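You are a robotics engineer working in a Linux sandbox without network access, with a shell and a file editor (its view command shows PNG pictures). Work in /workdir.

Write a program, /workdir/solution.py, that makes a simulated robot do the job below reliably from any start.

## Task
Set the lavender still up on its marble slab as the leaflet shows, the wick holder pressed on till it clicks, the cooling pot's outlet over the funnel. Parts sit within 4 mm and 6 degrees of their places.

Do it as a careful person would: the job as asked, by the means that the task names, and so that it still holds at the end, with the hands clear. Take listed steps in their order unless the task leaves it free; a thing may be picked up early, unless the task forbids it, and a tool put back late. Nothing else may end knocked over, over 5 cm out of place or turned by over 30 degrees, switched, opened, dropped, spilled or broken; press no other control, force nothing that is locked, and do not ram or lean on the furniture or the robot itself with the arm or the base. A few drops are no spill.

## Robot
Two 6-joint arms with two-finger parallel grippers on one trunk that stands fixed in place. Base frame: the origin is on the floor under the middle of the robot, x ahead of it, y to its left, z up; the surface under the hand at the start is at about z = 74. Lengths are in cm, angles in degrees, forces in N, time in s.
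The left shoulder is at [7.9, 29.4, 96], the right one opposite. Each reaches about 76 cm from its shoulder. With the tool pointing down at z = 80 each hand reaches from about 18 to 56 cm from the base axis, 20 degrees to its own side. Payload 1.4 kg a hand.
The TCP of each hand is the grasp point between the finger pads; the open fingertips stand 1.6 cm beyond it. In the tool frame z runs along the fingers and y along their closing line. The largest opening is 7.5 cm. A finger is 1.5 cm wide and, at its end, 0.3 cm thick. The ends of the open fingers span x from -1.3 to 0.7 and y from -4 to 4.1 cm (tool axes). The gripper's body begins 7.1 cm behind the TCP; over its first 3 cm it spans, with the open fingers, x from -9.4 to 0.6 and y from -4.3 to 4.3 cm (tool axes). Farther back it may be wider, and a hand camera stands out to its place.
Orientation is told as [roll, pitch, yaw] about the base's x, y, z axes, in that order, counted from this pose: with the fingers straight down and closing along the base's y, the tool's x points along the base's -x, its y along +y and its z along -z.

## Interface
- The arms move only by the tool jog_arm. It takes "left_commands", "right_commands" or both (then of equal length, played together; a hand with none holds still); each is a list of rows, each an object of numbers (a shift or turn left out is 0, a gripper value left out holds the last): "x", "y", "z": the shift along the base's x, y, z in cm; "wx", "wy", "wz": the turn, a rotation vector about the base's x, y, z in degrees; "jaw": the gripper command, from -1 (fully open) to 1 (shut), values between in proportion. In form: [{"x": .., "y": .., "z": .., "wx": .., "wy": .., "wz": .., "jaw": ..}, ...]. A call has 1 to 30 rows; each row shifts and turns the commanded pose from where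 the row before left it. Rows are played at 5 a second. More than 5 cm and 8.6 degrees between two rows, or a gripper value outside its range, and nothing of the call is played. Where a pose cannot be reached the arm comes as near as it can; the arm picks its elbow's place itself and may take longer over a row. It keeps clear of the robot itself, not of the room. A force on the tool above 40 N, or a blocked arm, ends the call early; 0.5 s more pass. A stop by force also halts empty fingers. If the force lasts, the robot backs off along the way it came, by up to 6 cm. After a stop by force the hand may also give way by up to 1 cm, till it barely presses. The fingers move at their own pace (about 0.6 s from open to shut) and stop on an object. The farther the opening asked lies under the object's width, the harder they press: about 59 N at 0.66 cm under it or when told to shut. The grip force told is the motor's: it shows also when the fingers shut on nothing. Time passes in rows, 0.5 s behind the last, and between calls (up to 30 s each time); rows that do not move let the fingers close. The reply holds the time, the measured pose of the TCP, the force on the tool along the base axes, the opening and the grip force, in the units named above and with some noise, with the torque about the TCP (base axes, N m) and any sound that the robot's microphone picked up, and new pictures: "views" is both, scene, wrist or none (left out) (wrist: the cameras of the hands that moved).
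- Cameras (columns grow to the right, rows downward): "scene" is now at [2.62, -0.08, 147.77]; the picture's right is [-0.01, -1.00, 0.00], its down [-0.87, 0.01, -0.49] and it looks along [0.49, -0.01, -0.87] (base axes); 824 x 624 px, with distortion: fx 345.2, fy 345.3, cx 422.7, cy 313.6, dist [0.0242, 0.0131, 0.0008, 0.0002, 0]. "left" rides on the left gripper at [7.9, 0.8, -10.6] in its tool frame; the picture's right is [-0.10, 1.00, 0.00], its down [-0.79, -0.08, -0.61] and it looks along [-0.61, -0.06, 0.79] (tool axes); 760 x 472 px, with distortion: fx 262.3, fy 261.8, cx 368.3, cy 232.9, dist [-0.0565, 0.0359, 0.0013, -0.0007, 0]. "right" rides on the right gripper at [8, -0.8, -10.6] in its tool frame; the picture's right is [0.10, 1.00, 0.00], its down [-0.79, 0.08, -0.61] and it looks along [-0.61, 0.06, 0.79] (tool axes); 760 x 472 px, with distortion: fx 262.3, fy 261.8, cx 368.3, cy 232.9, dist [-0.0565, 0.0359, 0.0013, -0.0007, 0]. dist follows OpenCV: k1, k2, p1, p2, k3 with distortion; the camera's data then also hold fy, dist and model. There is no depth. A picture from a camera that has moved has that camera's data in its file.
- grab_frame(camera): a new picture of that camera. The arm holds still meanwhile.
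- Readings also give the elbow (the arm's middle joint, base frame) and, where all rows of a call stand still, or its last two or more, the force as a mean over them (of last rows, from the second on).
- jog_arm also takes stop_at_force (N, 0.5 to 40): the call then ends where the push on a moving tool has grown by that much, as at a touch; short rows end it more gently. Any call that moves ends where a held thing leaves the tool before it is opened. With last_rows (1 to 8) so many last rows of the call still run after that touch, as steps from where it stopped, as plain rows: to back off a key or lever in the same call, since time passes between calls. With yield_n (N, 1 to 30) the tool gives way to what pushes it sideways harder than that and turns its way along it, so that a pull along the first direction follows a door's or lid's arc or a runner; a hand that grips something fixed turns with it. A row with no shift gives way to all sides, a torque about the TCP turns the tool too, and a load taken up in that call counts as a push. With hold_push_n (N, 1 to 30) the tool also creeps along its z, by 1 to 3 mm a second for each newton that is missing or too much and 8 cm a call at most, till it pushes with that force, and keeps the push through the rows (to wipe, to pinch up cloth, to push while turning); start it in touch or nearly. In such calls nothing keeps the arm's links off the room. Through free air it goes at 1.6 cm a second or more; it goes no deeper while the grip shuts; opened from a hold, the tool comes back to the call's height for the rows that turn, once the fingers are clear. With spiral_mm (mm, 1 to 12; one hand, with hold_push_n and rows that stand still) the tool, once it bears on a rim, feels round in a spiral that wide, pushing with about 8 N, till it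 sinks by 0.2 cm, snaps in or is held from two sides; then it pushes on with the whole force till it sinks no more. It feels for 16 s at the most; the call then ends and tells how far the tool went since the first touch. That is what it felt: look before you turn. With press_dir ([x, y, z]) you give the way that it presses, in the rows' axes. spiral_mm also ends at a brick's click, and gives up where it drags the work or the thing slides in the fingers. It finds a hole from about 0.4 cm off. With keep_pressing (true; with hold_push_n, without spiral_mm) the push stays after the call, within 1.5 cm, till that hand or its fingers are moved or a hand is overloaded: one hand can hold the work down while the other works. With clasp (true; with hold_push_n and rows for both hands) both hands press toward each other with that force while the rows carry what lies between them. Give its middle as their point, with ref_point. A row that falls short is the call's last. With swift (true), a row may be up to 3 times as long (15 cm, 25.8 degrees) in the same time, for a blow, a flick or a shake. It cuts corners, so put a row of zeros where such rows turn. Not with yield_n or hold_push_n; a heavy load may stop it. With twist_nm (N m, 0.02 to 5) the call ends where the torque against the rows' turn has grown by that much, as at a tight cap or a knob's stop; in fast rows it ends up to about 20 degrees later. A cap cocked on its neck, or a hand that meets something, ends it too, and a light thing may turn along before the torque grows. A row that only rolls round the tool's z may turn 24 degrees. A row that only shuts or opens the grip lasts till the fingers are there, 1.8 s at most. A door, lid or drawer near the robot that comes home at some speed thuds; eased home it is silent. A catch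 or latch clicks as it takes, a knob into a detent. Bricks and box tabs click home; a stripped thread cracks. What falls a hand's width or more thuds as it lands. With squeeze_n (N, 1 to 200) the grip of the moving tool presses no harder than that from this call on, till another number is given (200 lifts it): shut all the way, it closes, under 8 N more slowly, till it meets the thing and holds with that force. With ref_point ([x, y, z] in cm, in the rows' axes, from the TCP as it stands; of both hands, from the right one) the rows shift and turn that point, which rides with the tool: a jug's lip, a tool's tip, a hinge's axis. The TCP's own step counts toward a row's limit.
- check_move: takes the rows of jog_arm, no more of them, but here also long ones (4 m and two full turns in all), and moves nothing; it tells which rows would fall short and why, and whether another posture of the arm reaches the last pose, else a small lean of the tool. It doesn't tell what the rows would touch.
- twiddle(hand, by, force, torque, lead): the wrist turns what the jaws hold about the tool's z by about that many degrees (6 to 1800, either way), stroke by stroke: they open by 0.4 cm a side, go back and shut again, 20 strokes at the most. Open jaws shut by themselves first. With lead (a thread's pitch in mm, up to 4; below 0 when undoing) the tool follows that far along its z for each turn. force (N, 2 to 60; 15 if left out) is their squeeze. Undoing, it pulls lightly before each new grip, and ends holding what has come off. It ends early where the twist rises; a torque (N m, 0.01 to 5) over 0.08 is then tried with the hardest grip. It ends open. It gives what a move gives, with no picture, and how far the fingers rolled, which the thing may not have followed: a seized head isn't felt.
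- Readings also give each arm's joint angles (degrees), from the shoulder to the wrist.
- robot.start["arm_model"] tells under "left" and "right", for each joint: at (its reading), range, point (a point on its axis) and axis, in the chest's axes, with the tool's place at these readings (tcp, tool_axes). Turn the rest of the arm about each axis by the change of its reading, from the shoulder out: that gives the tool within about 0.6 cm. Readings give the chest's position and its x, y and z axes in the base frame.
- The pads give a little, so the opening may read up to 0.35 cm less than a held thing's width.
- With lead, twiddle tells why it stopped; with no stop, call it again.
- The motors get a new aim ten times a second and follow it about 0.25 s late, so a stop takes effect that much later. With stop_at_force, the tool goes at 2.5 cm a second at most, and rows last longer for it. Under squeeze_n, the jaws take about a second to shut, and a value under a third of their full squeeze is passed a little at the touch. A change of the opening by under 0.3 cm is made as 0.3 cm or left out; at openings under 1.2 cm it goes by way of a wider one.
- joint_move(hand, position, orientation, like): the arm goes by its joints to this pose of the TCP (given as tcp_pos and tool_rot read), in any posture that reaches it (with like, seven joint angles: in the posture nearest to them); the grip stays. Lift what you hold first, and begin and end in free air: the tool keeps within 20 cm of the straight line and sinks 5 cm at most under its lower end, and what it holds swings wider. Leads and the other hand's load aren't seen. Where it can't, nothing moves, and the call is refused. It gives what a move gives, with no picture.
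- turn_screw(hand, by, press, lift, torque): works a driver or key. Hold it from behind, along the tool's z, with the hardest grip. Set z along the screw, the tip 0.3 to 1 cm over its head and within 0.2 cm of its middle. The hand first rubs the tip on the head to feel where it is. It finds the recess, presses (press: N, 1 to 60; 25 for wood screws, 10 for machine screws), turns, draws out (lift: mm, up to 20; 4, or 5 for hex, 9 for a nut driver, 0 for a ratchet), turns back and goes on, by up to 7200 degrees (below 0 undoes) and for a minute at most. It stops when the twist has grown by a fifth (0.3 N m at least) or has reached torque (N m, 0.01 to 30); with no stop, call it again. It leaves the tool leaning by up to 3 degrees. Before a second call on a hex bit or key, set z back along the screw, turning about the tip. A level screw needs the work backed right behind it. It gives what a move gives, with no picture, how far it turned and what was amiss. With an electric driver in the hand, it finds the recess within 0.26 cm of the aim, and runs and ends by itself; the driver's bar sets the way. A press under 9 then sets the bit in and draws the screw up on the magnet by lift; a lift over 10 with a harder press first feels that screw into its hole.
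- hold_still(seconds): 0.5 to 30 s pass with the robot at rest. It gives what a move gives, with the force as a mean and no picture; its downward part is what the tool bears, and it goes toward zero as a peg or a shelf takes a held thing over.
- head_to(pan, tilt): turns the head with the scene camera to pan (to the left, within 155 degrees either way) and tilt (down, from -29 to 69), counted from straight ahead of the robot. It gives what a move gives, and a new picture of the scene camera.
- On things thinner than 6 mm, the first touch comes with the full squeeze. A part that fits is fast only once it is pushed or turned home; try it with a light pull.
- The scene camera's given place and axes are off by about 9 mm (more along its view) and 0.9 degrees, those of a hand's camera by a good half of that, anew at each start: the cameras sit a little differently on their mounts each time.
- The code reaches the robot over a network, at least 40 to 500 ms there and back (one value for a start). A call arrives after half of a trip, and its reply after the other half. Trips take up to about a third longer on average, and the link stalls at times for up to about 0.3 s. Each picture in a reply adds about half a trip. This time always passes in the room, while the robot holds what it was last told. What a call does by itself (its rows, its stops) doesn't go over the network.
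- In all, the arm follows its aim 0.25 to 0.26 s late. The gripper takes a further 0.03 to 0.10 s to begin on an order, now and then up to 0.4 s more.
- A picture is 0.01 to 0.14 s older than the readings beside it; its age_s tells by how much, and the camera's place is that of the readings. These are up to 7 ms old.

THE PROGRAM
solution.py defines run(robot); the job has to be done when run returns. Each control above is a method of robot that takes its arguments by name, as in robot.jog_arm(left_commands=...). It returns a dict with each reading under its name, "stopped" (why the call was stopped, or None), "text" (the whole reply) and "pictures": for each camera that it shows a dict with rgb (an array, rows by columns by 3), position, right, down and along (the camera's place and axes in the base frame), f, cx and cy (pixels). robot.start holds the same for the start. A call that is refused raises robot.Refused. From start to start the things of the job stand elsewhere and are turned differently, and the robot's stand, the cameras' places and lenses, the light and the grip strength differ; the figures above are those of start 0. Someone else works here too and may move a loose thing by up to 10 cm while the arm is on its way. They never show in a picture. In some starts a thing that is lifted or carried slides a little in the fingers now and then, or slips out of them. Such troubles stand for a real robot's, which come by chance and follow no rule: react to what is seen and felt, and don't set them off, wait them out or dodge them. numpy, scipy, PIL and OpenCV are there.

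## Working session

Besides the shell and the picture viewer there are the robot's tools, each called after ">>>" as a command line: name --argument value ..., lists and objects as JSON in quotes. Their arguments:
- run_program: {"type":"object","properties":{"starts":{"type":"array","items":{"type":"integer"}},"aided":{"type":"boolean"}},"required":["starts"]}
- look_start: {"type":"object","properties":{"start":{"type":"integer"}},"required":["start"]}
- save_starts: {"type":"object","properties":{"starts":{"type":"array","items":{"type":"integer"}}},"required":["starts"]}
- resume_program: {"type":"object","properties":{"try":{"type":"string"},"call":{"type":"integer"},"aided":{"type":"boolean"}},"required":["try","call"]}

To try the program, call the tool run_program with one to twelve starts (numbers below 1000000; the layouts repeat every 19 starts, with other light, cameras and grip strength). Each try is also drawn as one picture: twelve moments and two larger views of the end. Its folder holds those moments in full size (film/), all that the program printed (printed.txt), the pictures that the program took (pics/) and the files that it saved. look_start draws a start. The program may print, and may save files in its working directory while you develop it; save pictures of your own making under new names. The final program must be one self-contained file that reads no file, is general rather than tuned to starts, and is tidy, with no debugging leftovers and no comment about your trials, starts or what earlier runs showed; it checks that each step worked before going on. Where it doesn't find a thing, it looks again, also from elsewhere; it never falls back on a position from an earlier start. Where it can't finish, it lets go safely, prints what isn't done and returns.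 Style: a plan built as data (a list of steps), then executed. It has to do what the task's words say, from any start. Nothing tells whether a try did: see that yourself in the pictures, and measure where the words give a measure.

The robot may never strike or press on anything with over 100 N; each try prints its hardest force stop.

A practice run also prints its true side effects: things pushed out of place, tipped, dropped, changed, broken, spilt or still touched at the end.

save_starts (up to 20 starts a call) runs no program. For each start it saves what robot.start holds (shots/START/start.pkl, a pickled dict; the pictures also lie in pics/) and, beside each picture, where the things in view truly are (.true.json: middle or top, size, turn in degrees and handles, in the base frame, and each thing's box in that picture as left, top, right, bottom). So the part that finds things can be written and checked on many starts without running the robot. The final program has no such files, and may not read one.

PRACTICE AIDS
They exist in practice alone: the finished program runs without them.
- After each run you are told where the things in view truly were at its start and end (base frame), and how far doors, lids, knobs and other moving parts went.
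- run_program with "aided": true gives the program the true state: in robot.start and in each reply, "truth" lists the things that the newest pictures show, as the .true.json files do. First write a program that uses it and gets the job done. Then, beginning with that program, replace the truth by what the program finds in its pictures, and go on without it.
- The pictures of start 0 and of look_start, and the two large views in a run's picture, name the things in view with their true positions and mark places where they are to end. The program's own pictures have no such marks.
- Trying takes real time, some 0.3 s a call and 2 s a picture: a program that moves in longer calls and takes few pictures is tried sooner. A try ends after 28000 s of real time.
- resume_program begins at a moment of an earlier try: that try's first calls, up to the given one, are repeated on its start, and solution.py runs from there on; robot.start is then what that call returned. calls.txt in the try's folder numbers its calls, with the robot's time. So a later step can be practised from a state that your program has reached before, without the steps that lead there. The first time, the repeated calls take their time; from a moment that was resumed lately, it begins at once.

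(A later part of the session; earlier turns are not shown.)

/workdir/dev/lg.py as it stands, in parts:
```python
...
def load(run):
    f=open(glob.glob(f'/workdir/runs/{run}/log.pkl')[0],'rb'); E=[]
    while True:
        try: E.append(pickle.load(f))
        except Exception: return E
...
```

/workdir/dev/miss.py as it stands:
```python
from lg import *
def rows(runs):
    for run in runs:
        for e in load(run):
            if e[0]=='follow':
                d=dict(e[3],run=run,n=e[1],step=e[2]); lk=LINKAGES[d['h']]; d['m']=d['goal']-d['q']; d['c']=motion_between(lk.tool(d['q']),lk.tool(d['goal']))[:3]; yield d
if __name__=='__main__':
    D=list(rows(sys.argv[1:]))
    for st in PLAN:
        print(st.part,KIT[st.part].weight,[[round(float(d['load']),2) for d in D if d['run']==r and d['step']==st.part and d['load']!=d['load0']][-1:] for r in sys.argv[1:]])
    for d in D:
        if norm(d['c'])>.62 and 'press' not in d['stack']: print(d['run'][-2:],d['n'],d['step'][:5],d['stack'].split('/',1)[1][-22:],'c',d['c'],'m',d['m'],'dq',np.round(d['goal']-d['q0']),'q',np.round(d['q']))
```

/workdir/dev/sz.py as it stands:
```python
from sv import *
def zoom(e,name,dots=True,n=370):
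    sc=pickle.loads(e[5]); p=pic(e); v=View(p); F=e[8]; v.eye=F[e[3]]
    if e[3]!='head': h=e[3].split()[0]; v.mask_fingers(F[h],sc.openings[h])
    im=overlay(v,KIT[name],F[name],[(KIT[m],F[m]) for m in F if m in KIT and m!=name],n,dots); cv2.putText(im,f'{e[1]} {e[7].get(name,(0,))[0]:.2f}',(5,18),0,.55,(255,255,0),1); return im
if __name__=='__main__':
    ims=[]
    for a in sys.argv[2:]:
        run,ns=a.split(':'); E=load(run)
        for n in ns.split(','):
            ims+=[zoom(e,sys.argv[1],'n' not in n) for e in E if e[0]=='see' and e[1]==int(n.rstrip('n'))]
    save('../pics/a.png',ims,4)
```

```bash
cd /workdir && ls pics | head -80; ls runs runs/012* ; cat dev/kitfit.py dev/kb.py dev/lay.py dev/feas.py
```

```text
a.png
b.png
c.png
d.png
sheet0.png
sheet1.png
sheet2.png
sheet3.png
runs:
002_start1
003_start0
004_start4
005_start0
006_start0
006_start10
006_start3
007_start0
007_start10
007_start3
008_start19
008_start20
008_start21
008_start22
008_start23
008_start24
008_start25
008_start26
008_start27
008_start28
009_start0
009_start19
009_start20
009_start3
010_start0
010_start1
010_start3
010_start4
011_start1
012_start0
012_start1
012_start3
012_start4

runs/012_start0:
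calls.txt
film
film.png
log.pkl
pics
printed.txt
solution.py

runs/012_start1:
calls.txt
film
film.png
log.pkl
pics
printed.txt
solution.py

runs/012_start3:
calls.txt
film
film.png
log.pkl
pics
printed.txt
solution.py

runs/012_start4:
calls.txt
film
film.png
log.pkl
pics
printed.txt
solution.py
import os,re,sys,pickle,numpy as np,cv2
import still as S
from still import *
from lay import NAMES
from vis0 import save
np.set_printoptions(precision=2,suppress=True,linewidth=170)
TOK=re.compile(r'\b([rza])(\d+\.\d+)')
class Spec:
    def __init__(s,name,text):
        s.name=name; s.text=text; s.keys=list(dict.fromkeys(m.group(0) for m in TOK.finditer(text))); s.x0=np.array([float(k[1:]) for k in s.keys]); s.x=s.x0.copy()
        s.code=compile(TOK.sub(lambda m:f'X[{s.keys.index(m.group(0))}]',text),'k','eval'); s.update()
    def shapes(s,x): return eval(s.code,dict(vars(S),X=x))
    def update(s): s.part=Part("",s.shapes(s.x)); s.pert=[s.shapes(s.x+1e-6*e) for e in np.eye(len(s.x))]
    def out(s): return s.name+': '+TOK.sub(lambda m:m.group(1)+'%.3f'%s.x[s.keys.index(m.group(0))],s.text)
def load(path): return {l.split(':')[0]:Spec(l.split(':')[0],l.split(':',1)[1].strip()) for l in open(path) if l.strip()}
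def truth_frame(n,t):
    c=np.array(t['centre']); yaw=t['yaw']; z=t['foot_top_z'][0]
    if n=='pot': c=c-1.93*about(UP,yaw)[:,0]
    if n=='pipe': c=c-6.75*about(UP,yaw)[:,0]
    if n=='pipe rest': c=c-6.75*about(UP,yaw)[:,0]+2.5*about(UP,yaw)[:,1]
    return standing((c[0],c[1],z if n=='pipe' else 74.0),yaw)
def raw(shapes,eye,gap):
    return np.vstack([apply(s.frame,s.edges(local(s.frame,eye),gap)[:,:3]) for s in shapes])
def overlay(v,part,F,others=(),n=420,dots=True):
    c=apply(F,part.middle)[0]; half=part.radius*.95+.5
    C=v.eye[:3,3]; z=unit(c-C); x=unit(np.cross(z,UP)); y=np.cross(z,x); g=np.linspace(-half,half,n); P=c+g[None,:,None]*x+g[:,None,None]*y
    im=cv2.remap(v.rgb,*v.pixels(P).astype(np.float32).transpose(2,0,1),cv2.INTER_CUBIC); im=(255*np.clip(im/max(np.percentile(im,98),100),0,1)**.7).astype('uint8')
    if dots:
        o=Outline(v,part,F,others); X=apply(F,o.rows[:,:3])-C; X=X*(norm(c-C)/(X@z))[:,None]
        for a,b in zip(X@x,X@y): cv2.circle(im,(int((a+half)/2/half*(n-1)*16),int((b+half)/2/half*(n-1)*16)),18,(0,255,0),-1,cv2.LINE_AA,4)
    return im
def views():
    V=[]
    for tagw,f in ((0.6,'v9.pkl'),(7.5,'v5.pkl')):
        for s,h,pic,Tc,T,tag in pickle.load(open(f,'rb')): V.append((s,h,pic,Tc,{NAMES[k]:truth_frame(NAMES[k],t) for k,t in T.items() if k in NAMES},NAMES.get(tag,tag),tagw))
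    return V
def make(e,eye=None):
    v=View(e[2]); v.eye=e[3] if eye is None else eye; v.mask_fingers(v.eye@np.linalg.inv(MOUNTS[e[1]]),e[6]); v.free=cv2.erode(v.free,np.ones((5,5),np.uint8)); return v
from kitfit import *
from multiprocessing import Pool
K=load(sys.argv[1]); V=views(); EY=pickle.load(open('ey.pkl','rb')); names=list(K); off=dict(zip(names,np.cumsum([0]+[len(K[n].x) for n in names]))); NK=sum(len(K[n].x) for n in names)
starts=[0,3,10]; PO={(s,n):NK+3*(a*len(names)+b) for a,s in enumerate(starts) for b,n in enumerate(names)}; N=NK+3*len(PO); dp=np.zeros(N)
def frame(s,n,F): d=dp[PO[s,n]:PO[s,n]+3]; return nudged(F,np.array([d[0],d[1],0,0,0,d[2]]))
def one(a):
    i,widths,full=a
    e=V[i]; v=make(e,EY.get(i)); B={n:(K[n].part,frame(e[0],n,F)) for n,F in e[4].items() if n in K}
    occ={n:(S.KIT[n],F) for n,F in e[4].items() if n not in K and n!='pipe'}
    O={}
    for n,(p,F) in B.items():
        if norm(apply(F,p.middle)[0]-v.eye[:3,3])>(45 if n=='slab' else 38): continue
        o=Outline(v,p,F,[b for m,b in {**B,**occ}.items() if m!=n])
        if len(o.rows)>10: O[n]=o
    if not O: return None
    for w in widths:
        D={n:o.drawn(B[n][1]) for n,o in O.items()}; P=np.vstack([d[0] for d in D.values()]); Nn=np.vstack([d[1] for d in D.values()]); W=np.concatenate([o.weights for o in O.values()])
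        J=np.vstack([-D[n][2]@carried(B[n][1][:3,3]-v.eye[:3,3]) for n in O]); of,st=v.peaks(P,Nn,int(2*w+2)); d=np.zeros(6); pr=np.diag(1/np.array([.5,.5,.5,.02,.02,.02])**2)
        for _ in range(4):
            r,c=nearest_edges(of,st,J@d,w); tr=W*c/(1+((r-J@d)/(.6*w))**2)**2; d=np.linalg.solve((J.T*tr)@J/w**2+pr,(J.T*tr)@r/w**2)
        v.eye=nudged(v.eye,d)
    q=tr.sum()/W.sum()
    if not full or q<.3: return i,v.eye,q,0,0,{}
    A=np.zeros((len(P),N)); k=0; res=r-J@d; stat={}
    for n,o in O.items():
        F=B[n][1]; m=len(o.rows); pull=D[n][2][:,:3]@F[:3,:3]; A[k:k+m,PO[e[0],n]:PO[e[0],n]+3]=D[n][2][:,[0,1,5]]
        # match the rows with the unhidden raw edge points
        eye=o.eye; gap=o.gap; X=raw(K[n].part.shapes,eye,gap); from scipy.spatial import cKDTree
        idx=cKDTree(X).query(o.rows[:,:3])[1]
        for j,sh in enumerate(K[n].pert):
            Y=raw(sh,eye,gap)
            if Y.shape==X.shape: A[k:k+m,off[n]+j]=np.clip((((Y-X)[idx]/1e-6)*pull).sum(1),-60,60)
        stat[n]=np.array([tr[k:k+m].sum(),W[k:k+m].sum()]); k+=m
    Hc=np.linalg.inv((J.T*tr)@J+pr*.1); C=(A.T*tr)@J
    return i,v.eye,q,(A.T*tr)@A-C@Hc@C.T,(A.T*tr)@res-C@Hc@((J.T*tr)@res),stat
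def init(i):
    e=V[i]; v=make(e); O=[(Outline(v,K[n].part,F),F) for n,F in e[4].items() if n in K and norm(F[:3,3]-v.eye[:3,3])<45]; O=[(o,F) for o,F in O if len(o.rows)>10]
    if not O: return None
    D=[o.drawn(F) for o,F in O]; P=np.vstack([d[0] for d in D]); sc=v.overlap(P,np.vstack([d[1] for d in D]),np.concatenate([o.weights for o,F in O]),25)
    b=np.array(np.unravel_index(sc.argmax(),sc.shape))[::-1]-25; a,c=v.rays(np.array([P.mean(0),P.mean(0)+b])); return nudged(v.eye,np.r_[0,0,0,np.cross(c,a)])
if os.path.exists('dp.pkl'): dp[NK:]=pickle.load(open('dp.pkl','rb'))
if len(EY)<100:
    with Pool(2) as p:
        I=[i for i in range(len(V)) if i not in EY]
        for i,T in zip(I,p.map(init,I)):
            if T is not None: EY[i]=T
    with Pool(2) as p:
        for r in p.map(one,[(i,(8,5,3,2),False) for i in EY]):
            if r: EY[r[0]]=r[1]
for w in eval(sys.argv[3]):
    with Pool(2) as p: R=[r for r in p.map(one,[(i,(2*w,w*1.4,w),True) for i in EY if V[i][5]!='slab' or i%3==0]) if r]
    H=sum(r[3] for r in R); g=sum(r[4] for r in R); stat={n:sum(r[5].get(n,0) for r in R) for n in names}
    for r in R: EY[r[0]]=r[1]
    x=np.r_[np.concatenate([K[n].x-K[n].x0 for n in names]),dp[NK:]]; pr=1/np.r_[np.full(NK,.02),np.tile([.01,.01,.003],len(PO))]**2*.1
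    d=np.linalg.solve(H+np.diag(pr),g-pr*x); dp[NK:]+=d[NK:]
    for n in names: K[n].x+=d[off[n]:off[n]+len(K[n].x)]; K[n].update()
    print(w,'q',np.percentile([r[2] for r in R],[5,25,50,75]),'bad',[r[0] for r in R if r[2]<.3],{n[:4]:round(float(s[0]/s[1]),2) for n,s in stat.items()},flush=True)
sd=np.sqrt(np.diag(np.linalg.inv(H+np.diag(pr))))*3
for n in names: print(n,' '.join(f'{k}>{x:.2f}'+('?' if s>.04 else '') for k,x,s in zip(K[n].keys,K[n].x,sd[off[n]:])))
open(sys.argv[2],'w').write('\n'.join(K[n].out() for n in names)); pickle.dump(EY,open('ey.pkl','wb')); pickle.dump(dp[NK:],open('dp.pkl','wb'))
import pickle,json,glob,numpy as np
NAMES={'marble slab':'slab','spirit burner':'burner','iron trivet':'trivet','copper boiler':'boiler','copper column':'column','lavender sieve':'sieve','onion dome':'dome','scent flask':'flask','little funnel':'funnel','walnut pedestal':'pedestal','cooling pot':'pot','cooling coil':'coil','swan neck pipe':'pipe','still thermometer':'thermometer','wick holder':'wick holder','pipe holder':'pipe rest','leaflet':'leaflet'}
def gather():
    L={}
    for s in range(19):
        T={}
        for f in glob.glob(f'/workdir/shots/{s}/pics/*.true.json'):
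            j=json.load(open(f))
            for t in (j if isinstance(j,list) else j['things']): T[NAMES[t['name']]]=t
        for f in glob.glob(f'/workdir/runs/008_start{s+19}/log.pkl'):
            for t in pickle.load(open(f,'rb'))[0].values(): T[NAMES[t['name']]]=t
        L[s]=T
    return L
if __name__=='__main__':
    L=gather()
    for s,T in L.items(): print(s,[n for n in NAMES.values() if n not in T], T.get('leaflet',{}).get('centre'),T.get('leaflet',{}).get('yaw'),T.get('leaflet',{}).get('size'))
    print(L[0]['pot'])
from kitfit import *
from lay import gather
from multiprocessing import Pool
import time
L=gather()
PARK={h:LINKAGES[h].solve(pose([25,48*s,100],aim(40.*s,0.))) for h,s in SIDES.items()}
def frames(T):
    W={n:truth_frame(n,t) for n,t in T.items() if n!='leaflet'}; W['pipe rest']=raised(W['pipe'],-.6)
    if 'leaflet' in T: t=T['leaflet']; W['leaflet']=standing((*t['centre'][:2],74),t['yaw'])@pose((0,-9.65,0))
    else: W['leaflet']=standing((max(66,apply(W['slab'],KIT['slab'].skin)[:,0].max()+8),0,74),-90)
    return W
def job(s):
    W=frames(L[s]); out=f'{s:2}'; t0=time.time()
    for st in PLAN:
        part=KIT[st.part]; G=W[st.onto]@pose(st.seat); G[:3,:3]=W['slab'][:3,:3]; best=(np.inf,); can=''
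        for h in SIDES:
            o='left' if h=='right' else 'right'; c,r=LINKAGES[o].spheres(PARK[o],7.5); other=(c[-13:],r[-13:])
            for g in part.grips:
                P=PITCHES[PITCHES<=g.steepest]; tools=g.tools(AZIMUTHS[None],P[:,None]+0*AZIMUTHS)
                c1=awkwardness(Room(LINKAGES[h],[(KIT[n],F) for n,F in W.items()],other,g.opening),W[st.part]@tools,(0,1.5,4),0)
                c2=awkwardness(Room(LINKAGES[h],[(KIT[n],G if n==st.part else F) for n,F in W.items()],other,g.opening),G@tools,(0,1.5,st.depth+2.5),0)
                c=np.min([c1+np.roll(c2,k,1) for k in range(0,36,max(1,part.period//10))],0)+(P[:,None]/50)**2
                i,j=np.unravel_index(c.argmin(),c.shape)
                if c[i,j]<best[0]: best=(c[i,j],h,P[i])
                if np.isfinite(c1).any(): can+=h[0]
                if np.isfinite(c2).any(): can+=h[0].upper()
        out+=f' {st.part[:3]}:'+(f'{best[1][0]}{best[2]:.0f}/{best[0]:.1f}' if np.isfinite(best[0]) else 'X'+''.join(sorted(set(can))))
        W[st.part]=G
    return out+f' {time.time()-t0:.0f}s'
if __name__=='__main__':
  with Pool(2) as p:
    for r in p.imap(job,range(19)): print(r,flush=True)
```

View /workdir/start0/pics/000_scene.png

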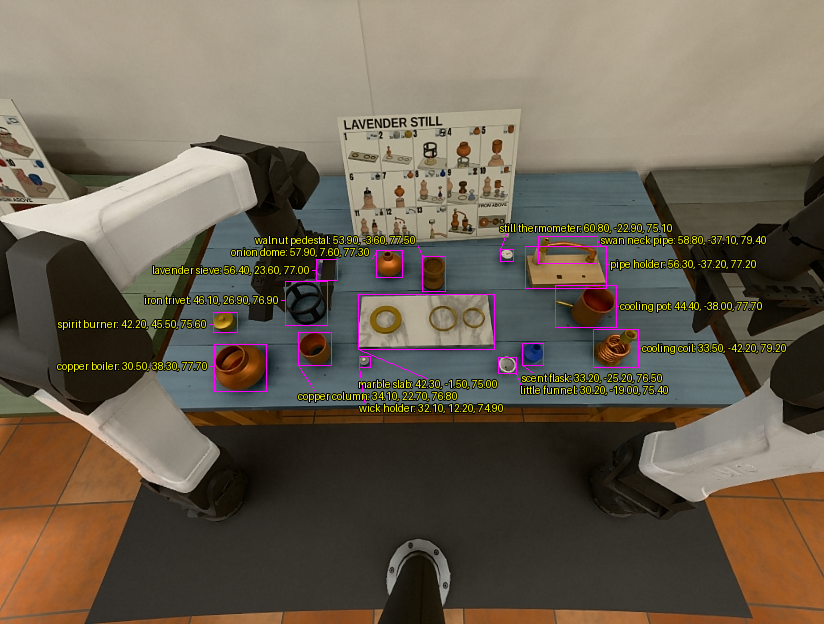

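```bash
cd /workdir/dev && export OMP_NUM_THREADS=1 OPENBLAS_NUM_THREADS=1; cat fr.py t8.py; python fr.py 012_start0 012_start1 012_start3 012_start4 2>&1 | tail -30; cat ../runs/012_start*/printed.txt; head -5 ../runs/012_start4/calls.txt
```

```text
from miss import *
WT=dict(zip([s.part for s in PLAN],[.67,.1,1.5,2.3,.7,.42,1,.5,.1,.95,1.3,1.1,1,.25]))
def data(runs):
    D=[d for d in rows(runs) if 'press' not in d['stack'] and not(d['run'] in('012_start1','012_start3') and d['h']=='right' and d['step']) and not (d['run']=='012_start0' and d['n']>226)]
    for d in D: d['y']=d['cmd']-d['q']-(WT[d['step']] if d['load'] else 0)*d['give']; d['M']=LINKAGES[d['h']].weight_moments(d['q'])
    return [d for d in D if not(d['load'] and 'place/glide' in d['stack'])]
if __name__=='__main__':
  D=data(sys.argv[1:]); ims=[]
  for j in range(6):
    K=[d for d in D if (d['q']-d['q0'])[j]*d['sense'][j]>.25]
    y=np.array([d['y'][j] for d in K]); s=np.array([d['sense'][j] for d in K]); M=np.array([d['M'][j] for d in K]); dq=np.array([abs(d['q']-d['q0'])[j] for d in K]); q=np.array([d['q'][j] for d in K])
    g=np.array([hash(d['run']+d['h'])%1000 for d in K]); G=(g[:,None]==np.unique(g))*1.
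    o=f'J{j+1} n{len(K)} miss {np.std([d["m"][j] for d in K]):.2f}'
    for tag,A in (('base',np.c_[s,1+0*s]),('+M',np.c_[s,1+0*s,s*abs(M),M]),('+dq',np.c_[s,1+0*s,s*abs(M),M,s*np.minimum(dq,3)/3]),('+run',np.c_[s*abs(M),M,G*s[:,None],G])):
        c=np.linalg.lstsq(A,y,rcond=None)[0]; o+=f' | {tag} {np.std(y-A@c):.2f} {c[:5] if tag!="+run" else c}'
    print(o)
    if 0<j<4:
      for x,lab in ((M,'M'),(q,'q')):
        im=np.full((330,480,3),255,np.uint8)
        for a,b,k in zip(x,y,g): cv2.circle(im,(int(10+460*(a-x.min())/np.ptp(x)),int(165-50*b)),2,[int(v) for v in np.random.default_rng(k).integers(0,220,3)],-1)
        for t in range(-3,4): cv2.line(im,(0,165-50*t),(480,165-50*t),(200,200,200))
        cv2.putText(im,f'J{j+1} {lab} {x.min():.1f}..{x.max():.1f}',(5,15),0,.5,(0,0,0)); ims.append(im)
  save('../pics/a.png',ims[::2]+ims[1::2],3)
from fr import *
D=data(['012_start0','012_start1','012_start3','012_start4'])
T=[d for d in D if 'trim' in d['stack']]
for j in range(6):
    x=np.array([((d['q']-d['q0'])*d['sense'])[j] for d in T if abs(d['goal']-d['q0'])[j]<.04]); u=np.array([(abs(d['goal']-d['q0'])[j],((d['q']-d['q0'])*d['sense'])[j]) for d in T if abs(d['goal']-d['q0'])[j]>=.04])
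    print(j,len(x),'still: mean %.3f sd %.3f max %.2f'%(x.mean(),x.std(),x.max()),' used',len(u),[(lo,round(u[k,0].mean(),2),round(u[k,1].mean(),2),round((u[k,1]-u[k,0]).std(),2),k.sum()) for lo,hi in((0,.25),(.25,.5),(.5,1),(1,9)) for k in [(u[:,0]>=lo)&(u[:,0]<hi)] if k.sum()>2])
# split the misses of fully sliding moves into Cartesian noise and joint noise
A=np.array([.36,.34,.55,1.1,1.0,.78]); B=np.array([0,.14,.09,0,0,0]); C=np.array([0,-.03,-.045,0,0,0])
from scipy.optimize import minimize
K=[]
for d in D:
    k=(d['q']-d['q0'])*d['sense']>.6
    if k.any(): lk=LINKAGES[d['h']]; K.append((d,k,np.linalg.inv(lk.jacobian(d['q'],lk.tool(d['q'])[:3,3]))))
def nll(x):
    s=0
    for d,k,Ji in K:
        r=(d['y']-d['sense']*(x[8:14]+np.r_[0,x[14:17],0,0]*abs(d['M']))-np.r_[0,x[17:20],0,0]*d['M'])[k]; S_=(np.diag(x[:6]**2)+x[6]**2*Ji[:,:3]@Ji[:,:3].T+np.radians(x[7])**2*Ji[:,3:]@Ji[:,3:].T)[np.ix_(k,k)]
        s+=r@np.linalg.solve(S_,r)+np.linalg.slogdet(S_)[1]
    return s
r=minimize(nll,np.r_[[.1]*6,.08,.05,A,B[1:4],C[1:4]],method='L-BFGS-B',options={'maxiter':40}); np.set_printoptions(precision=3); print(r.x[:8],r.x[8:14],r.x[14:17],r.x[17:])
J1 n172 miss 0.17 | base 0.17 [0.36 0.  ] | +M 0.17 [0.36 0.   0.   0.  ] | +dq 0.16 [0.3  0.01 0.   0.   0.07] | +run 0.16 [ 0.    0.    0.34  0.41  0.32  0.35  0.32  0.37  0.31  0.41  0.    0.08 -0.06 -0.04  0.04 -0.01 -0.03  0.  ]
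J2 n304 miss 0.36 | base 0.37 [ 1.58 -0.19] | +M 0.22 [ 0.34  0.    0.14 -0.03] | +dq 0.22 [ 0.3   0.01  0.14 -0.03  0.06] | +run 0.21 [ 0.14 -0.03  0.24  0.34  0.34  0.36  0.36  0.35  0.26  0.39  0.06  0.01  0.02 -0.11 -0.01  0.09 -0.02  0.07]
J3 n292 miss 0.38 | base 0.38 [ 1.01 -0.23] | +M 0.38 [ 0.55  0.21  0.09 -0.08] | +dq 0.38 [ 0.46  0.2   0.09 -0.08  0.11] | +run 0.35 [ 0.09 -0.08  0.71  0.54  0.42  0.57  0.61  0.49  0.46  0.63  0.24  0.13  0.29  0.45  0.29  0.13  0.2   0.16]
J4 n316 miss 0.32 | base 0.34 [ 1.12 -0.03] | +M 0.34 [ 1.05 -0.06  0.14  0.06] | +dq 0.33 [ 0.96 -0.06  0.15  0.06  0.1 ] | +run 0.30 [ 0.12  0.1   1.02  0.99  1.27  0.99  1.09  0.94  1.25  1.08 -0.09  0.09  0.09 -0.23 -0.11 -0.05 -0.11 -0.03]
J5 n188 miss 0.22 | base 0.21 [1.02 0.01] | +M 0.21 [ 0.98  0.02  0.6  -0.18] | +dq 0.21 [ 1.    0.02  0.59 -0.21 -0.02] | +run 0.17 [ 0.52 -0.25  0.87  0.93  0.9   0.79  1.07  1.1   0.97  1.09  0.1   0.07 -0.1   0.06  0.06 -0.03  0.03 -0.03]
J6 n244 miss 0.21 | base 0.20 [0.78 0.02] | +M 0.20 [ 0.78  0.02  7.29 12.9 ] | +dq 0.20 [ 0.73  0.02  9.88 15.45  0.06] | +run 0.18 [25.33 18.14  0.81  0.77  0.63  0.67  0.63  0.78  0.78  0.92  0.12  0.09 -0.09 -0.02  0.01 -0.02  0.02  0.03]
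[161] Trying again: the right arm was stopped: stopped in row 8 (right hand): the held thing left the tool; the commanded pose is now the measured one.
[242] Trying again: the pipe does not go into its seat.
[242] Stopped: cannot set it down
calls 242 sim 596.5 real 2426
[72] Trying again: the boiler is not where it should be.
[169] Trying again: the flask does not go into its seat.
[169] Stopped: cannot set it down
calls 169 sim 418.7 real 1542
[129] Trying again: out of the right arm's reach.
[129] Stopped: cannot set it down
calls 129 sim 362.0 real 1233
[89] Trying again: the sieve is not where it should be.
calls 234 sim 662.2 real 2609
1 1.4 s joint_move
2 4.0 s jog_arm
3 5.1 s joint_move
4 8.5 s jog_arm
5 10.0 s head_to
```

```bash
cd /workdir/dev && export OMP_NUM_THREADS=1 OPENBLAS_NUM_THREADS=1; for r in 0 1 3 4; do python - <<EOF
from lg import *
E=load('012_start$r'); print($r,[(e[1],e[10].split('/')[1][:2],round(e[7].get('flask',(0,))[0],2)) for e in E if e[0]=='see' and e[2]=='flask'])
EOF
done; cat kit5.txt kit7.txt
```

```text
0 [(131, 'pi', np.float64(0.5)), (132, 'pi', np.float64(0.55)), (135, 'pi', np.float64(0.54)), (136, 'pl', np.float64(0.62)), (137, 'pl', np.float64(0.59)), (138, 'pl', np.float64(0.59)), (141, 'pl', np.float64(0.5))]
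1 [(138, 'pi', np.float64(0.52)), (139, 'pi', np.float64(0.5)), (144, 'pi', np.float64(0.52)), (145, 'pl', np.float64(0.52)), (146, 'pl', np.float64(0.52)), (151, 'pl', np.float64(0.53)), (154, 'pl', np.float64(0.55)), (159, 'pl', np.float64(0.57)), (162, 'pl', np.float64(0.54)), (167, 'pl', np.float64(0.56))]
3 [(123, 'pi', np.float64(0.25)), (124, 'pi', np.float64(0.3)), (129, 'pi', np.float64(0.34))]
4 [(124, 'pi', np.float64(0.51)), (125, 'pi', np.float64(0.5)), (128, 'pi', np.float64(0.47)), (129, 'pl', np.float64(0.57)), (130, 'pl', np.float64(0.56)), (132, 'pl', np.float64(0.6)), (134, 'pl', np.float64(0.56))]
burner: [Lathe("brass", [(0, 0), (2.2, 0, 0.3), (2.2, z2.068), (r1.507, z2.328), (r0.597, z2.387, 0.5), (r0.597, z3.082, 0), (r0.484, 3.2, 0.4), (0, 3.2)])]
wick holder: [Lathe("steel", [(0, 0), (1.05, 0, 0.3), (1.05, z1.300), (r0.335, z1.300, 0.3), (r0.335, 1.9), (0, 1.9)])]
trivet: [ring("black", r3.858, 4.25, 0, z0.969), ring("black", r3.882, 4.25, z4.826, 5.8)] + [Block("black", (r3.886, -a0.680, z0.969), (r4.172, a0.680, z4.826), standing((0, 0, 0), 45.0 + 90 * k)) for k in range(4)]
boiler: [Lathe("copper", [(0, 0), (r3.652, 0, 0.3), (r3.652, z0.724, 0), (r4.495, z0.724, 0), (5.0, z2.105), (5.0, z3.074), (r4.194, z4.625), (r2.930, z5.578, 1), (r2.930, 7.4), (r2.674, 7.4, 1), (r2.641, z7.096, 0), (r2.641, 0.7, 0), (0, 0.7)])]
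column: [Lathe("copper", [(r1.872, 0, 0), (r2.361, 0, 0.3), (r2.361, z1.160, 0), (2.9, z1.160), (2.9, 5.7), (r2.651, 5.7, 1), (r2.613, 5.4, 0), (r2.613, 1.3, 0), (r1.872, 1.3, 0), (r1.872, 0, 0)])]
sieve: [Lathe("steel", [(0, 0), (2.4, 0, 0.3), (2.4, z2.802), (r0.297, z2.802, 0), (r0.297, z4.598, 0), (r0.644, z4.598), (r0.644, 6.0), (0, 6.0)])]
dome: [Lathe("copper", [(0, 0), (r2.376, 0, 0.3), (r2.376, z0.924, 0), (r2.874, z0.924, 0), (3.45, z1.886, 0), (3.45, z2.759, 0), (r2.541, z3.932), (r1.157, z4.987, 1), (r1.157, 6.6), (r0.888, 6.6, 0.3), (r0.712, z6.399, 1), (r0.712, 5.0, 0), (0, 5.0)])]
flask: [Lathe("blue", [(0, 0), (2.1, 0, 0.3), (2.1, z2.391, 0.7), (r0.937, z3.518, 0.3), (r0.937, 5.0), (r0.720, 5.0, 0.5), (r0.593, 4.85, 0), (r0.593, 3.0, 0), (0, 3.0)])]
funnel: [Lathe("white", [(0, 0), (r0.416, 0, 0.3), (r0.552, z0.218, 0), (r0.552, z0.920, 0), (1.8, z2.096, 1), (1.8, 2.9), (r1.472, 2.9), (r1.472, z2.107, 0.5), (0.15, 1.1, 0), (0, 1.1)])]
pedestal: [Lathe("walnut", [(0, 0), (2.8, 0, 0.3), (2.8, z0.915, 1), (r1.587, z2.156, 0.3), (r1.587, z4.398, 0), (2.8, z5.598, 1), (2.8, 7.0), (r2.244, 7.0, 0.3), (r2.076, z6.798, 0.7), (r2.076, z6.415, 0.5), (0, z6.415)])]
pot: [Lathe("copper", [(0, 0), (1.9, 0, 0), (1.9, z0.582, 0), (r3.405, z0.582), (r3.405, z7.207, 0), (r3.515, 7.5, 1), (r3.198, 7.5, 1), (3.13, 7.2, 0), (3.13, 1.0, 0), (0, 1.0)]), rod("brass", (3.3, 0, z2.010), (a7.102, 0, z1.818), r0.239), rod("brass", (a7.102, 0, z1.818), (a7.163, 0, z1.251), r0.239)]
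coil: [Lathe("brass", [(0, 0), (3.0, 0, 0.3), (3.0, z0.307), (0, z0.307)]), Lathe("brass", [(0, z8.416), (r1.138, z8.416), (r1.138, 10.5), (r0.876, 10.5, 0.3), (r0.709, z10.287, 1), (r0.709, 9.0, 0), (0, 9.0)]), ring("copper", 1.6, 2.45, 0.3, 6.2, clarity=0), rod("brass", (0, 0, 6.2), (0, 0, z8.416), r0.476)]
thermometer: [Lathe("steel", [(0, 0), (r0.391, 0, 0.3), (r0.391, z1.197, 0), (1.5, z1.197), (1.5, 2.3), (r1.346, 2.3, 0.5), (0, 2.3)])]pipe: [Lathe("brass", [(0, z5.884), (1.05, z5.884, 0), (1.05, z6.256), (r0.769, z6.256, 0), (r0.769, 9.5), (r0.498, 9.5, 0.5), (r0.498, 8.2), (0, 8.2)]), Lathe("brass", [(0, z1.136), (1.05, z1.136), (1.05, z1.632), (0, z1.632)], pose((13.5, 0, 0)))] + tube("copper", [(0.3, z7.157), (a4.521, z7.896), (a10.357, z6.189), (a13.113, z4.687), (a13.564, z3.784), (13.5, z1.632)], r0.532) + [Block("wood", (-a2.254, -a7.026, -0.6), (a15.802, a2.018, z1.136), crease=0.5), Lathe("wood", [(0, z1.136), (r1.277, z1.136, 0), (r1.277, z5.884), (0, z5.884)])]
slab: [Block("white", (-a15.469, -a6.774, 0), (a15.469, a6.774, z1.191), crease=0.6), ring("brass", r2.426, r3.568, z1.191, z1.853, -9.3), ring("brass", r2.969, r3.215, z1.191, z1.853, 4.2), ring("brass", r2.280, r2.509, z1.191, z1.853, a11.430)]
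burner: [Lathe("brass", [(0, 0), (2.05, 0), (2.2, 0.15, 0), (2.2, z2.077), (r1.788, z2.396), (0.6, z2.396, 0.5), (0.6, 3.08, 0), (0.48, 3.2, 0.4), (0, 3.2)])]
pot: [Lathe("copper", [(0, 0), (1.9, 0), (1.9, z0.580, 0), (r3.405, z0.580), (r3.405, 7.2), (r3.518, 7.5), (r3.197, 7.5, 1), (3.13, 7.2), (3.13, 1.0, 0), (0, 1.0)])] + tube("brass", [(3.3, z1.920), (a6.905, z1.716), (a7.200, z1.455), (a7.206, 1.0)], 0.3)
```

```bash
cd /workdir/dev && export OMP_NUM_THREADS=1 OPENBLAS_NUM_THREADS=1; python sz.py flask 012_start0:132n,132,137n,137 012_start3:124n,124,129n,129 012_start4:128n,128,134n,134
```

```text
(no output)
```

View /workdir/pics/a.png

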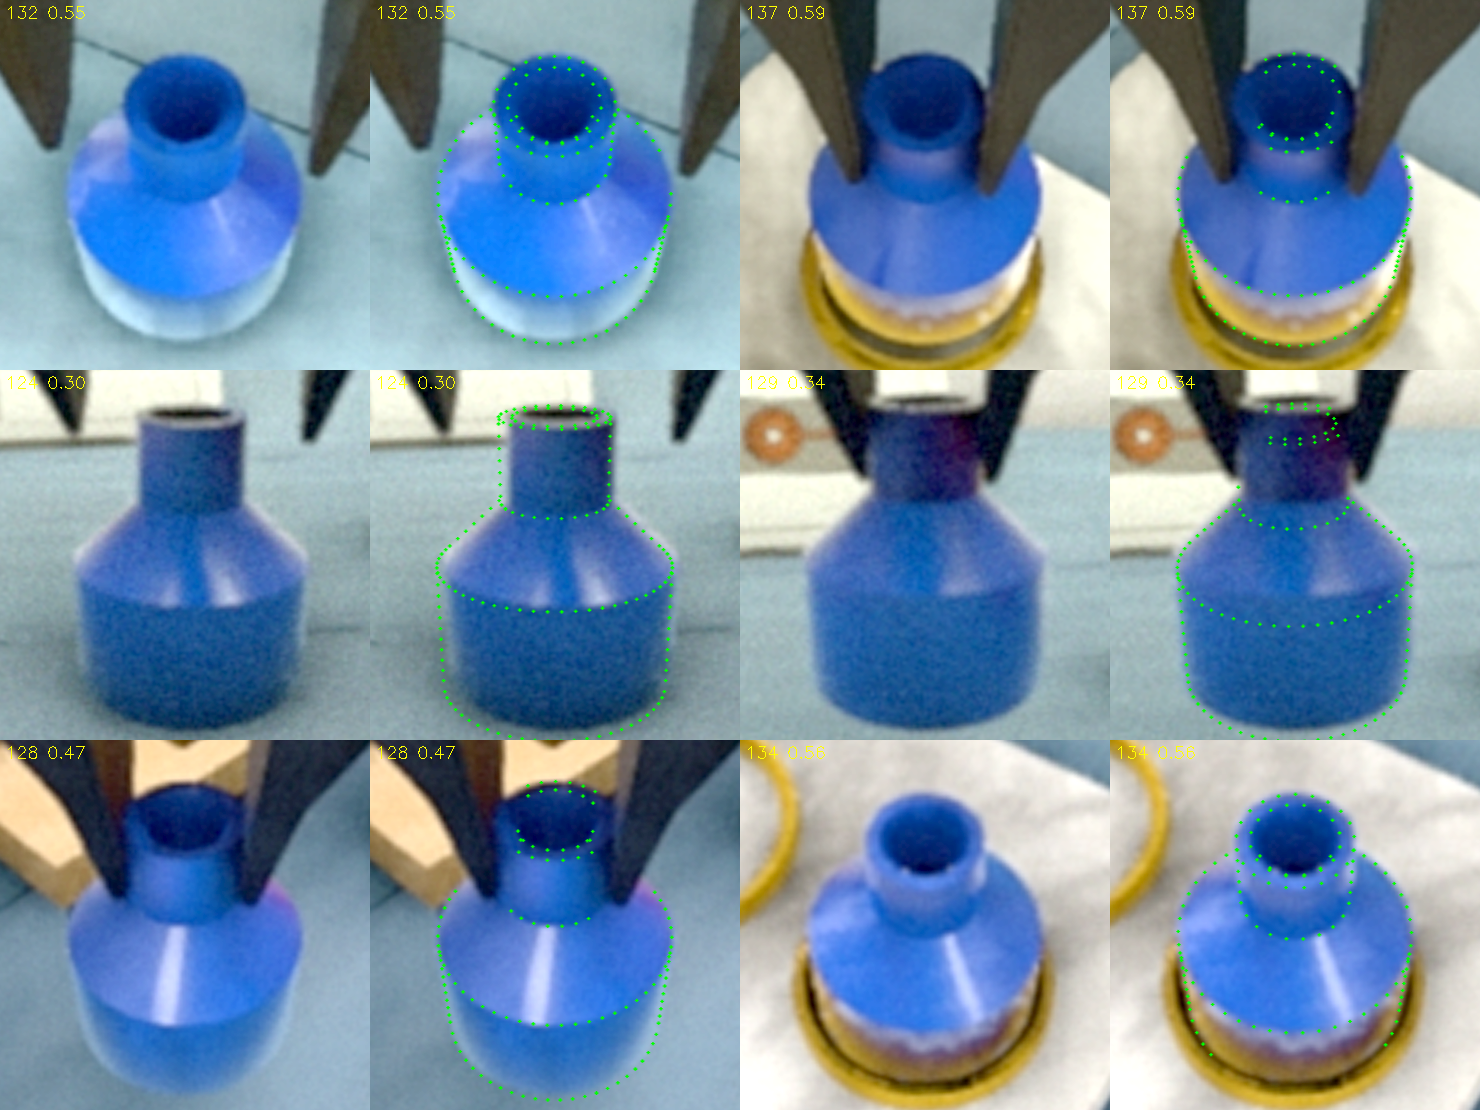

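```bash
cd /workdir/dev && export OMP_NUM_THREADS=1 OPENBLAS_NUM_THREADS=1; python - <<'EOF'
from lg import *
E=load('012_start4')
e=[e for e in E if e[0]=='see'][-1]
for n,t in e[9].items(): print(n,{k:v for k,v in t.items() if k in('centre','size','yaw','tilt','foot_top_z')})
for r in ['012_start0','012_start1','012_start3','012_start4']:
    print(r,[(e[2][:4],e[5][('left' if 'left_commands' in e[4] else 'right')+'_gripper_width']) for e in load(r) if e[0]=='call' and 'squeeze_n' in e[4]])
for r in ['010_start0','010_start1']:
    try:
        E=load(r); print(r,sum(e[0]=='see' for e in E),len([e for e in E if e[0]=='see'][0]))
    except Exception as x: print(x)
EOF
python sz.py thermometer 012_start4:223n,224n,227n,227,228n,228,229n,229,233n,233 2>&1 | tail -3; python lg.py 012_start4 205 240 | cut -c1-220
```

```text
slab {'centre': [38.6, 0.4, 75.0], 'size': [31.0, 13.6, 2.0], 'yaw': -90.0, 'tilt': 0, 'foot_top_z': [74.0, 76.0]}
trivet {'centre': [38.6, 9.5, 78.3], 'size': [8.5, 8.5, 5.8], 'yaw': 90.0, 'tilt': 0, 'foot_top_z': [75.4, 81.2]}
boiler {'centre': [38.6, 9.5, 84.1], 'size': [10.0, 10.0, 7.4], 'yaw': -33.0, 'tilt': 0, 'foot_top_z': [80.4, 87.8]}
column {'centre': [38.6, 9.6, 89.4], 'size': [5.8, 5.8, 5.7], 'yaw': -123.0, 'tilt': 0, 'foot_top_z': [86.6, 92.3]}
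sieve {'centre': [38.7, 9.6, 91.1], 'size': [4.8, 4.8, 6.0], 'yaw': 78.0, 'tilt': 0, 'foot_top_z': [88.1, 94.1]}
dome {'centre': [38.7, 9.7, 94.6], 'size': [6.9, 6.7, 6.6], 'yaw': -101.0, 'tilt': 0, 'foot_top_z': [91.3, 97.9]}
flask {'centre': [38.6, -11.1, 77.9], 'size': [4.2, 4.2, 5.0], 'yaw': -165.0, 'tilt': 0, 'foot_top_z': [75.4, 80.4]}
funnel {'centre': [38.7, -11.1, 80.6], 'size': [3.6, 3.4, 2.9], 'yaw': -66.0, 'tilt': 0, 'foot_top_z': [79.2, 82.1]}
pedestal {'centre': [38.6, -3.8, 78.9], 'size': [5.6, 5.6, 7.0], 'yaw': 82.0, 'tilt': 0, 'foot_top_z': [75.4, 82.4]}
pot {'centre': [38.6, -5.8, 85.5], 'size': [11.0, 7.1, 7.5], 'yaw': -89.0, 'tilt': 0, 'foot_top_z': [81.8, 89.3]}
coil {'centre': [38.5, -3.9, 87.9], 'size': [6.0, 6.0, 10.5], 'yaw': 164.0, 'tilt': 0, 'foot_top_z': [82.7, 93.2]}
pipe {'centre': [38.6, 3.0, 96.7], 'size': [15.6, 2.1, 9.5], 'yaw': -91.0, 'tilt': 0, 'foot_top_z': [92.0, 101.5]}
thermometer {'centre': [38.6, 9.7, 101.5], 'size': [3.0, 3.0, 2.3], 'yaw': -46.0, 'tilt': 0, 'foot_top_z': [100.3, 102.6]}
leaflet {'centre': [70.1, -2.4, 87.3], 'size': [42.0, 19.3, 26.5], 'yaw': -99.0, 'tilt': 0, 'foot_top_z': [74.0, 100.5]}
012_start0 [('burn', 4.26), ('wick', 1.98), ('triv', 0.47), ('boil', 5.8), ('colu', 5.72), ('siev', 1.18), ('dome', 2.25), ('flas', 2.05), ('funn', 3.43), ('pede', 5.51), ('pede', 5.51), ('pot', 0.49), ('coil', 2.21), ('pipe', 1.53)]
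012_start1 [('burn', 4.29), ('wick', 1.98), ('triv', 0.52), ('boil', 5.75), ('colu', 5.67), ('siev', 1.17), ('dome', 2.24), ('flas', 2.11)]
012_start3 [('burn', 4.26), ('wick', 1.99), ('triv', 0.48), ('boil', 5.73), ('colu', 5.67), ('siev', 1.13), ('dome', 2.27), ('flas', 1.85)]
012_start4 [('burn', 4.28), ('wick', 1.98), ('triv', 0.53), ('boil', 5.8), ('colu', 5.7), ('siev', 1.18), ('dome', 2.27), ('flas', 1.88), ('funn', 3.52), ('pede', 5.5), ('pot', 0.55), ('coil', 2.25), ('pipe', 1.55), ('ther', 3.02)]
010_start0 26 11
010_start1 23 11
205 t583 r2199 place/go/travel 18r  [ 38.58   9.23 105.08] F [-2. -3. -2.] w 1.55 
   load 0.57
   see205 dom52 pip37 | true-dom [-0.1 -6.   5.8] err [-0.17 -0.19  0.18] tilt 2/1.6
206 t587 r2215 place/glide 6r  [ 38.62   8.69 102.78] F [4. 5. 2.] w 1.55 
   load 0.71
   see206 dom42 pip42 | true-dom [-0.4 -6.5  3.6] err [-0.04 -0.05  0.09] tilt 1/0.2
207 t589 r2232 place/trim/trim 3r  [ 38.72   8.58 102.48] F [4. 5. 1.] w 1.55 
208 t591 r2240 place/trim/trim 3r  [ 38.88   8.48 102.5 ] F [-1. -1. -4.] w 1.55 
209 t592 r2248 place/trim/trim 3r  [ 38.87   8.59 102.64] F [-0. -2. -3.] w 1.55 
210 t594 r2255 place/trim/trim 3r  [ 38.9    8.59 102.71] F [-0.  1. -1.] w 1.55 
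211 t596 r2276 place/glide 6r  [ 38.94   8.64 101.41] F [4. 6. 2.] w 1.55 
   see211 dom37 pip41 | true-dom [ 0.  -6.6  2.3] err [-0.09 -0.13  0.04] tilt 1/0.7
212 t599 r2308 place/glide 3r  [ 38.94   8.69 101.3 ] F [1. 1. 1.] w 1.55 
213 t600 r2335 place/release/push 4r  [ 38.99   8.77 101.28] F [-1. -1.  4.] w 1.55 
214 t602 r2349 place/release/set_opening 1r  [ 38.96   8.77 101.25] F [0. 1. 3.] w 3.55 
215 t604 r2356 place/release/glide 7r  [ 38.88   8.68 106.  ] F [-4. -6. -4.] w 3.55 
   see215 dom49 pip44 | true-dom [-0.1 -6.7  2.1] err [ 0.03 -0.02  0.15] tilt 0/0.4
PLAN thermometer onto pipe right cost 2.1 pitch 42 turn 110.0
216 t612 r2375 pick/go/travel 25r  [ 66.76 -34.67  80.41] F [-4.  1.  1.] w 5.05 
   see216 the43 | true-sla [ 28.9 -34.7   0.1] err [0.13 0.23 0.04] tilt 0/0.0
217 t615 r2383 pick/glide 7r  [ 67.14 -34.34  77.2 ] F [-1.  1.  2.] w 5.05 
   see217 the41 | true-sla [ 28.9 -34.7   0.1] err [0.14 0.23 0.03] tilt 0/0.0
218 t618 r2389 pick/glide 5r  [ 67.52 -34.36  76.83] F [-7.  1.  1.] w 5.05 
219 t619 r2395 pick/trim 3r  [ 67.53 -34.34  76.51] F [ 2. -1.  2.] w 5.05 
220 t621 r2398 pick/trim 3r  [ 66.67 -34.18  75.27] F [2. 0. 1.] w 5.05 
221 t623 r2404 pick/set_opening 1r {'squeeze_n': 22} [ 66.65 -34.22  75.26] F [-2.  0.  1.] w 3.02 
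222 t626 r2414 pick/glide 7r  [ 66.28 -34.2   78.94] F [-0.  0. -3.] w 3.02 
   load 0.42
   see222 the14 | true-sla [ 28.4 -34.4   3.7] err [ 0.26 -0.04 -0.05] tilt 9/0.9
223 t636 r2450 place/go/travel 30r  [ 38.66   8.68 105.07] F [4. 3. 2.] w 3.02 
224 t637 r2456 place/go/travel 3r  [ 38.2    8.75 104.97] F [6. 4. 2.] w 3.02 
   load 0.37
   see224 pip44 dom44 the13 | true-pip [-0.1  7.2  7.7] err [-0.   -0.37  0.12] tilt 10/0.4
225 t640 r2470 place/glide 5r  [ 38.28   8.65 103.54] F [6. 5. 2.] w 3.02 
   load 0.35
   see225 pip42 dom42 the14 | true-pip [-0.1  7.1  6.3] err [-0.03 -0.34  0.09] tilt 10/0.2
226 t643 r2480 place/trim/trim 3r  [ 38.37   8.55 103.27] F [1. 2. 1.] w 3.02 
227 t644 r2487 place/trim/trim 3r  [ 38.53   8.76 103.39] F [0. 0. 0.] w 3.02 
228 t646 r2494 place/trim/trim 3r  [ 38.5    8.78 103.37] F [1. 2. 2.] w 3.02 
229 t648 r2500 place/trim/trim 3r  [ 38.42   8.8  103.35] F [1. 2. 2.] w 3.02 
230 t650 r2530 place/glide 7r  [ 38.49   8.46 102.07] F [3. 5. 3.] w 3.02 
   see230 pip37 dom36 the11 | true-pip [0.  6.8 4.8] err [ 0.09 -0.23  0.09] tilt 10/0.4
231 t652 r2569 place/glide 3r  [ 38.51   8.58 102.03] F [-1. -1.  0.] w 3.02 
232 t654 r2584 place/release/set_opening 1r  [ 38.55   8.78 102.15] F [-1. -0. -0.] w 5.03 
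233 t656 r2592 place/release/glide 7r  [ 38.41   8.62 106.85] F [-4. -5. -3.] w 5.03 
   see233 pip46 dom48 the52 | true-pip [0.  6.7 4.8] err [ 0.04 -0.05 -0.01] tilt 0/0.4
234 t662 r2609 go/travel 22r  [ 24.78 -47.81 100.15] F [ 2. -3.  1.] w 5.03 
```

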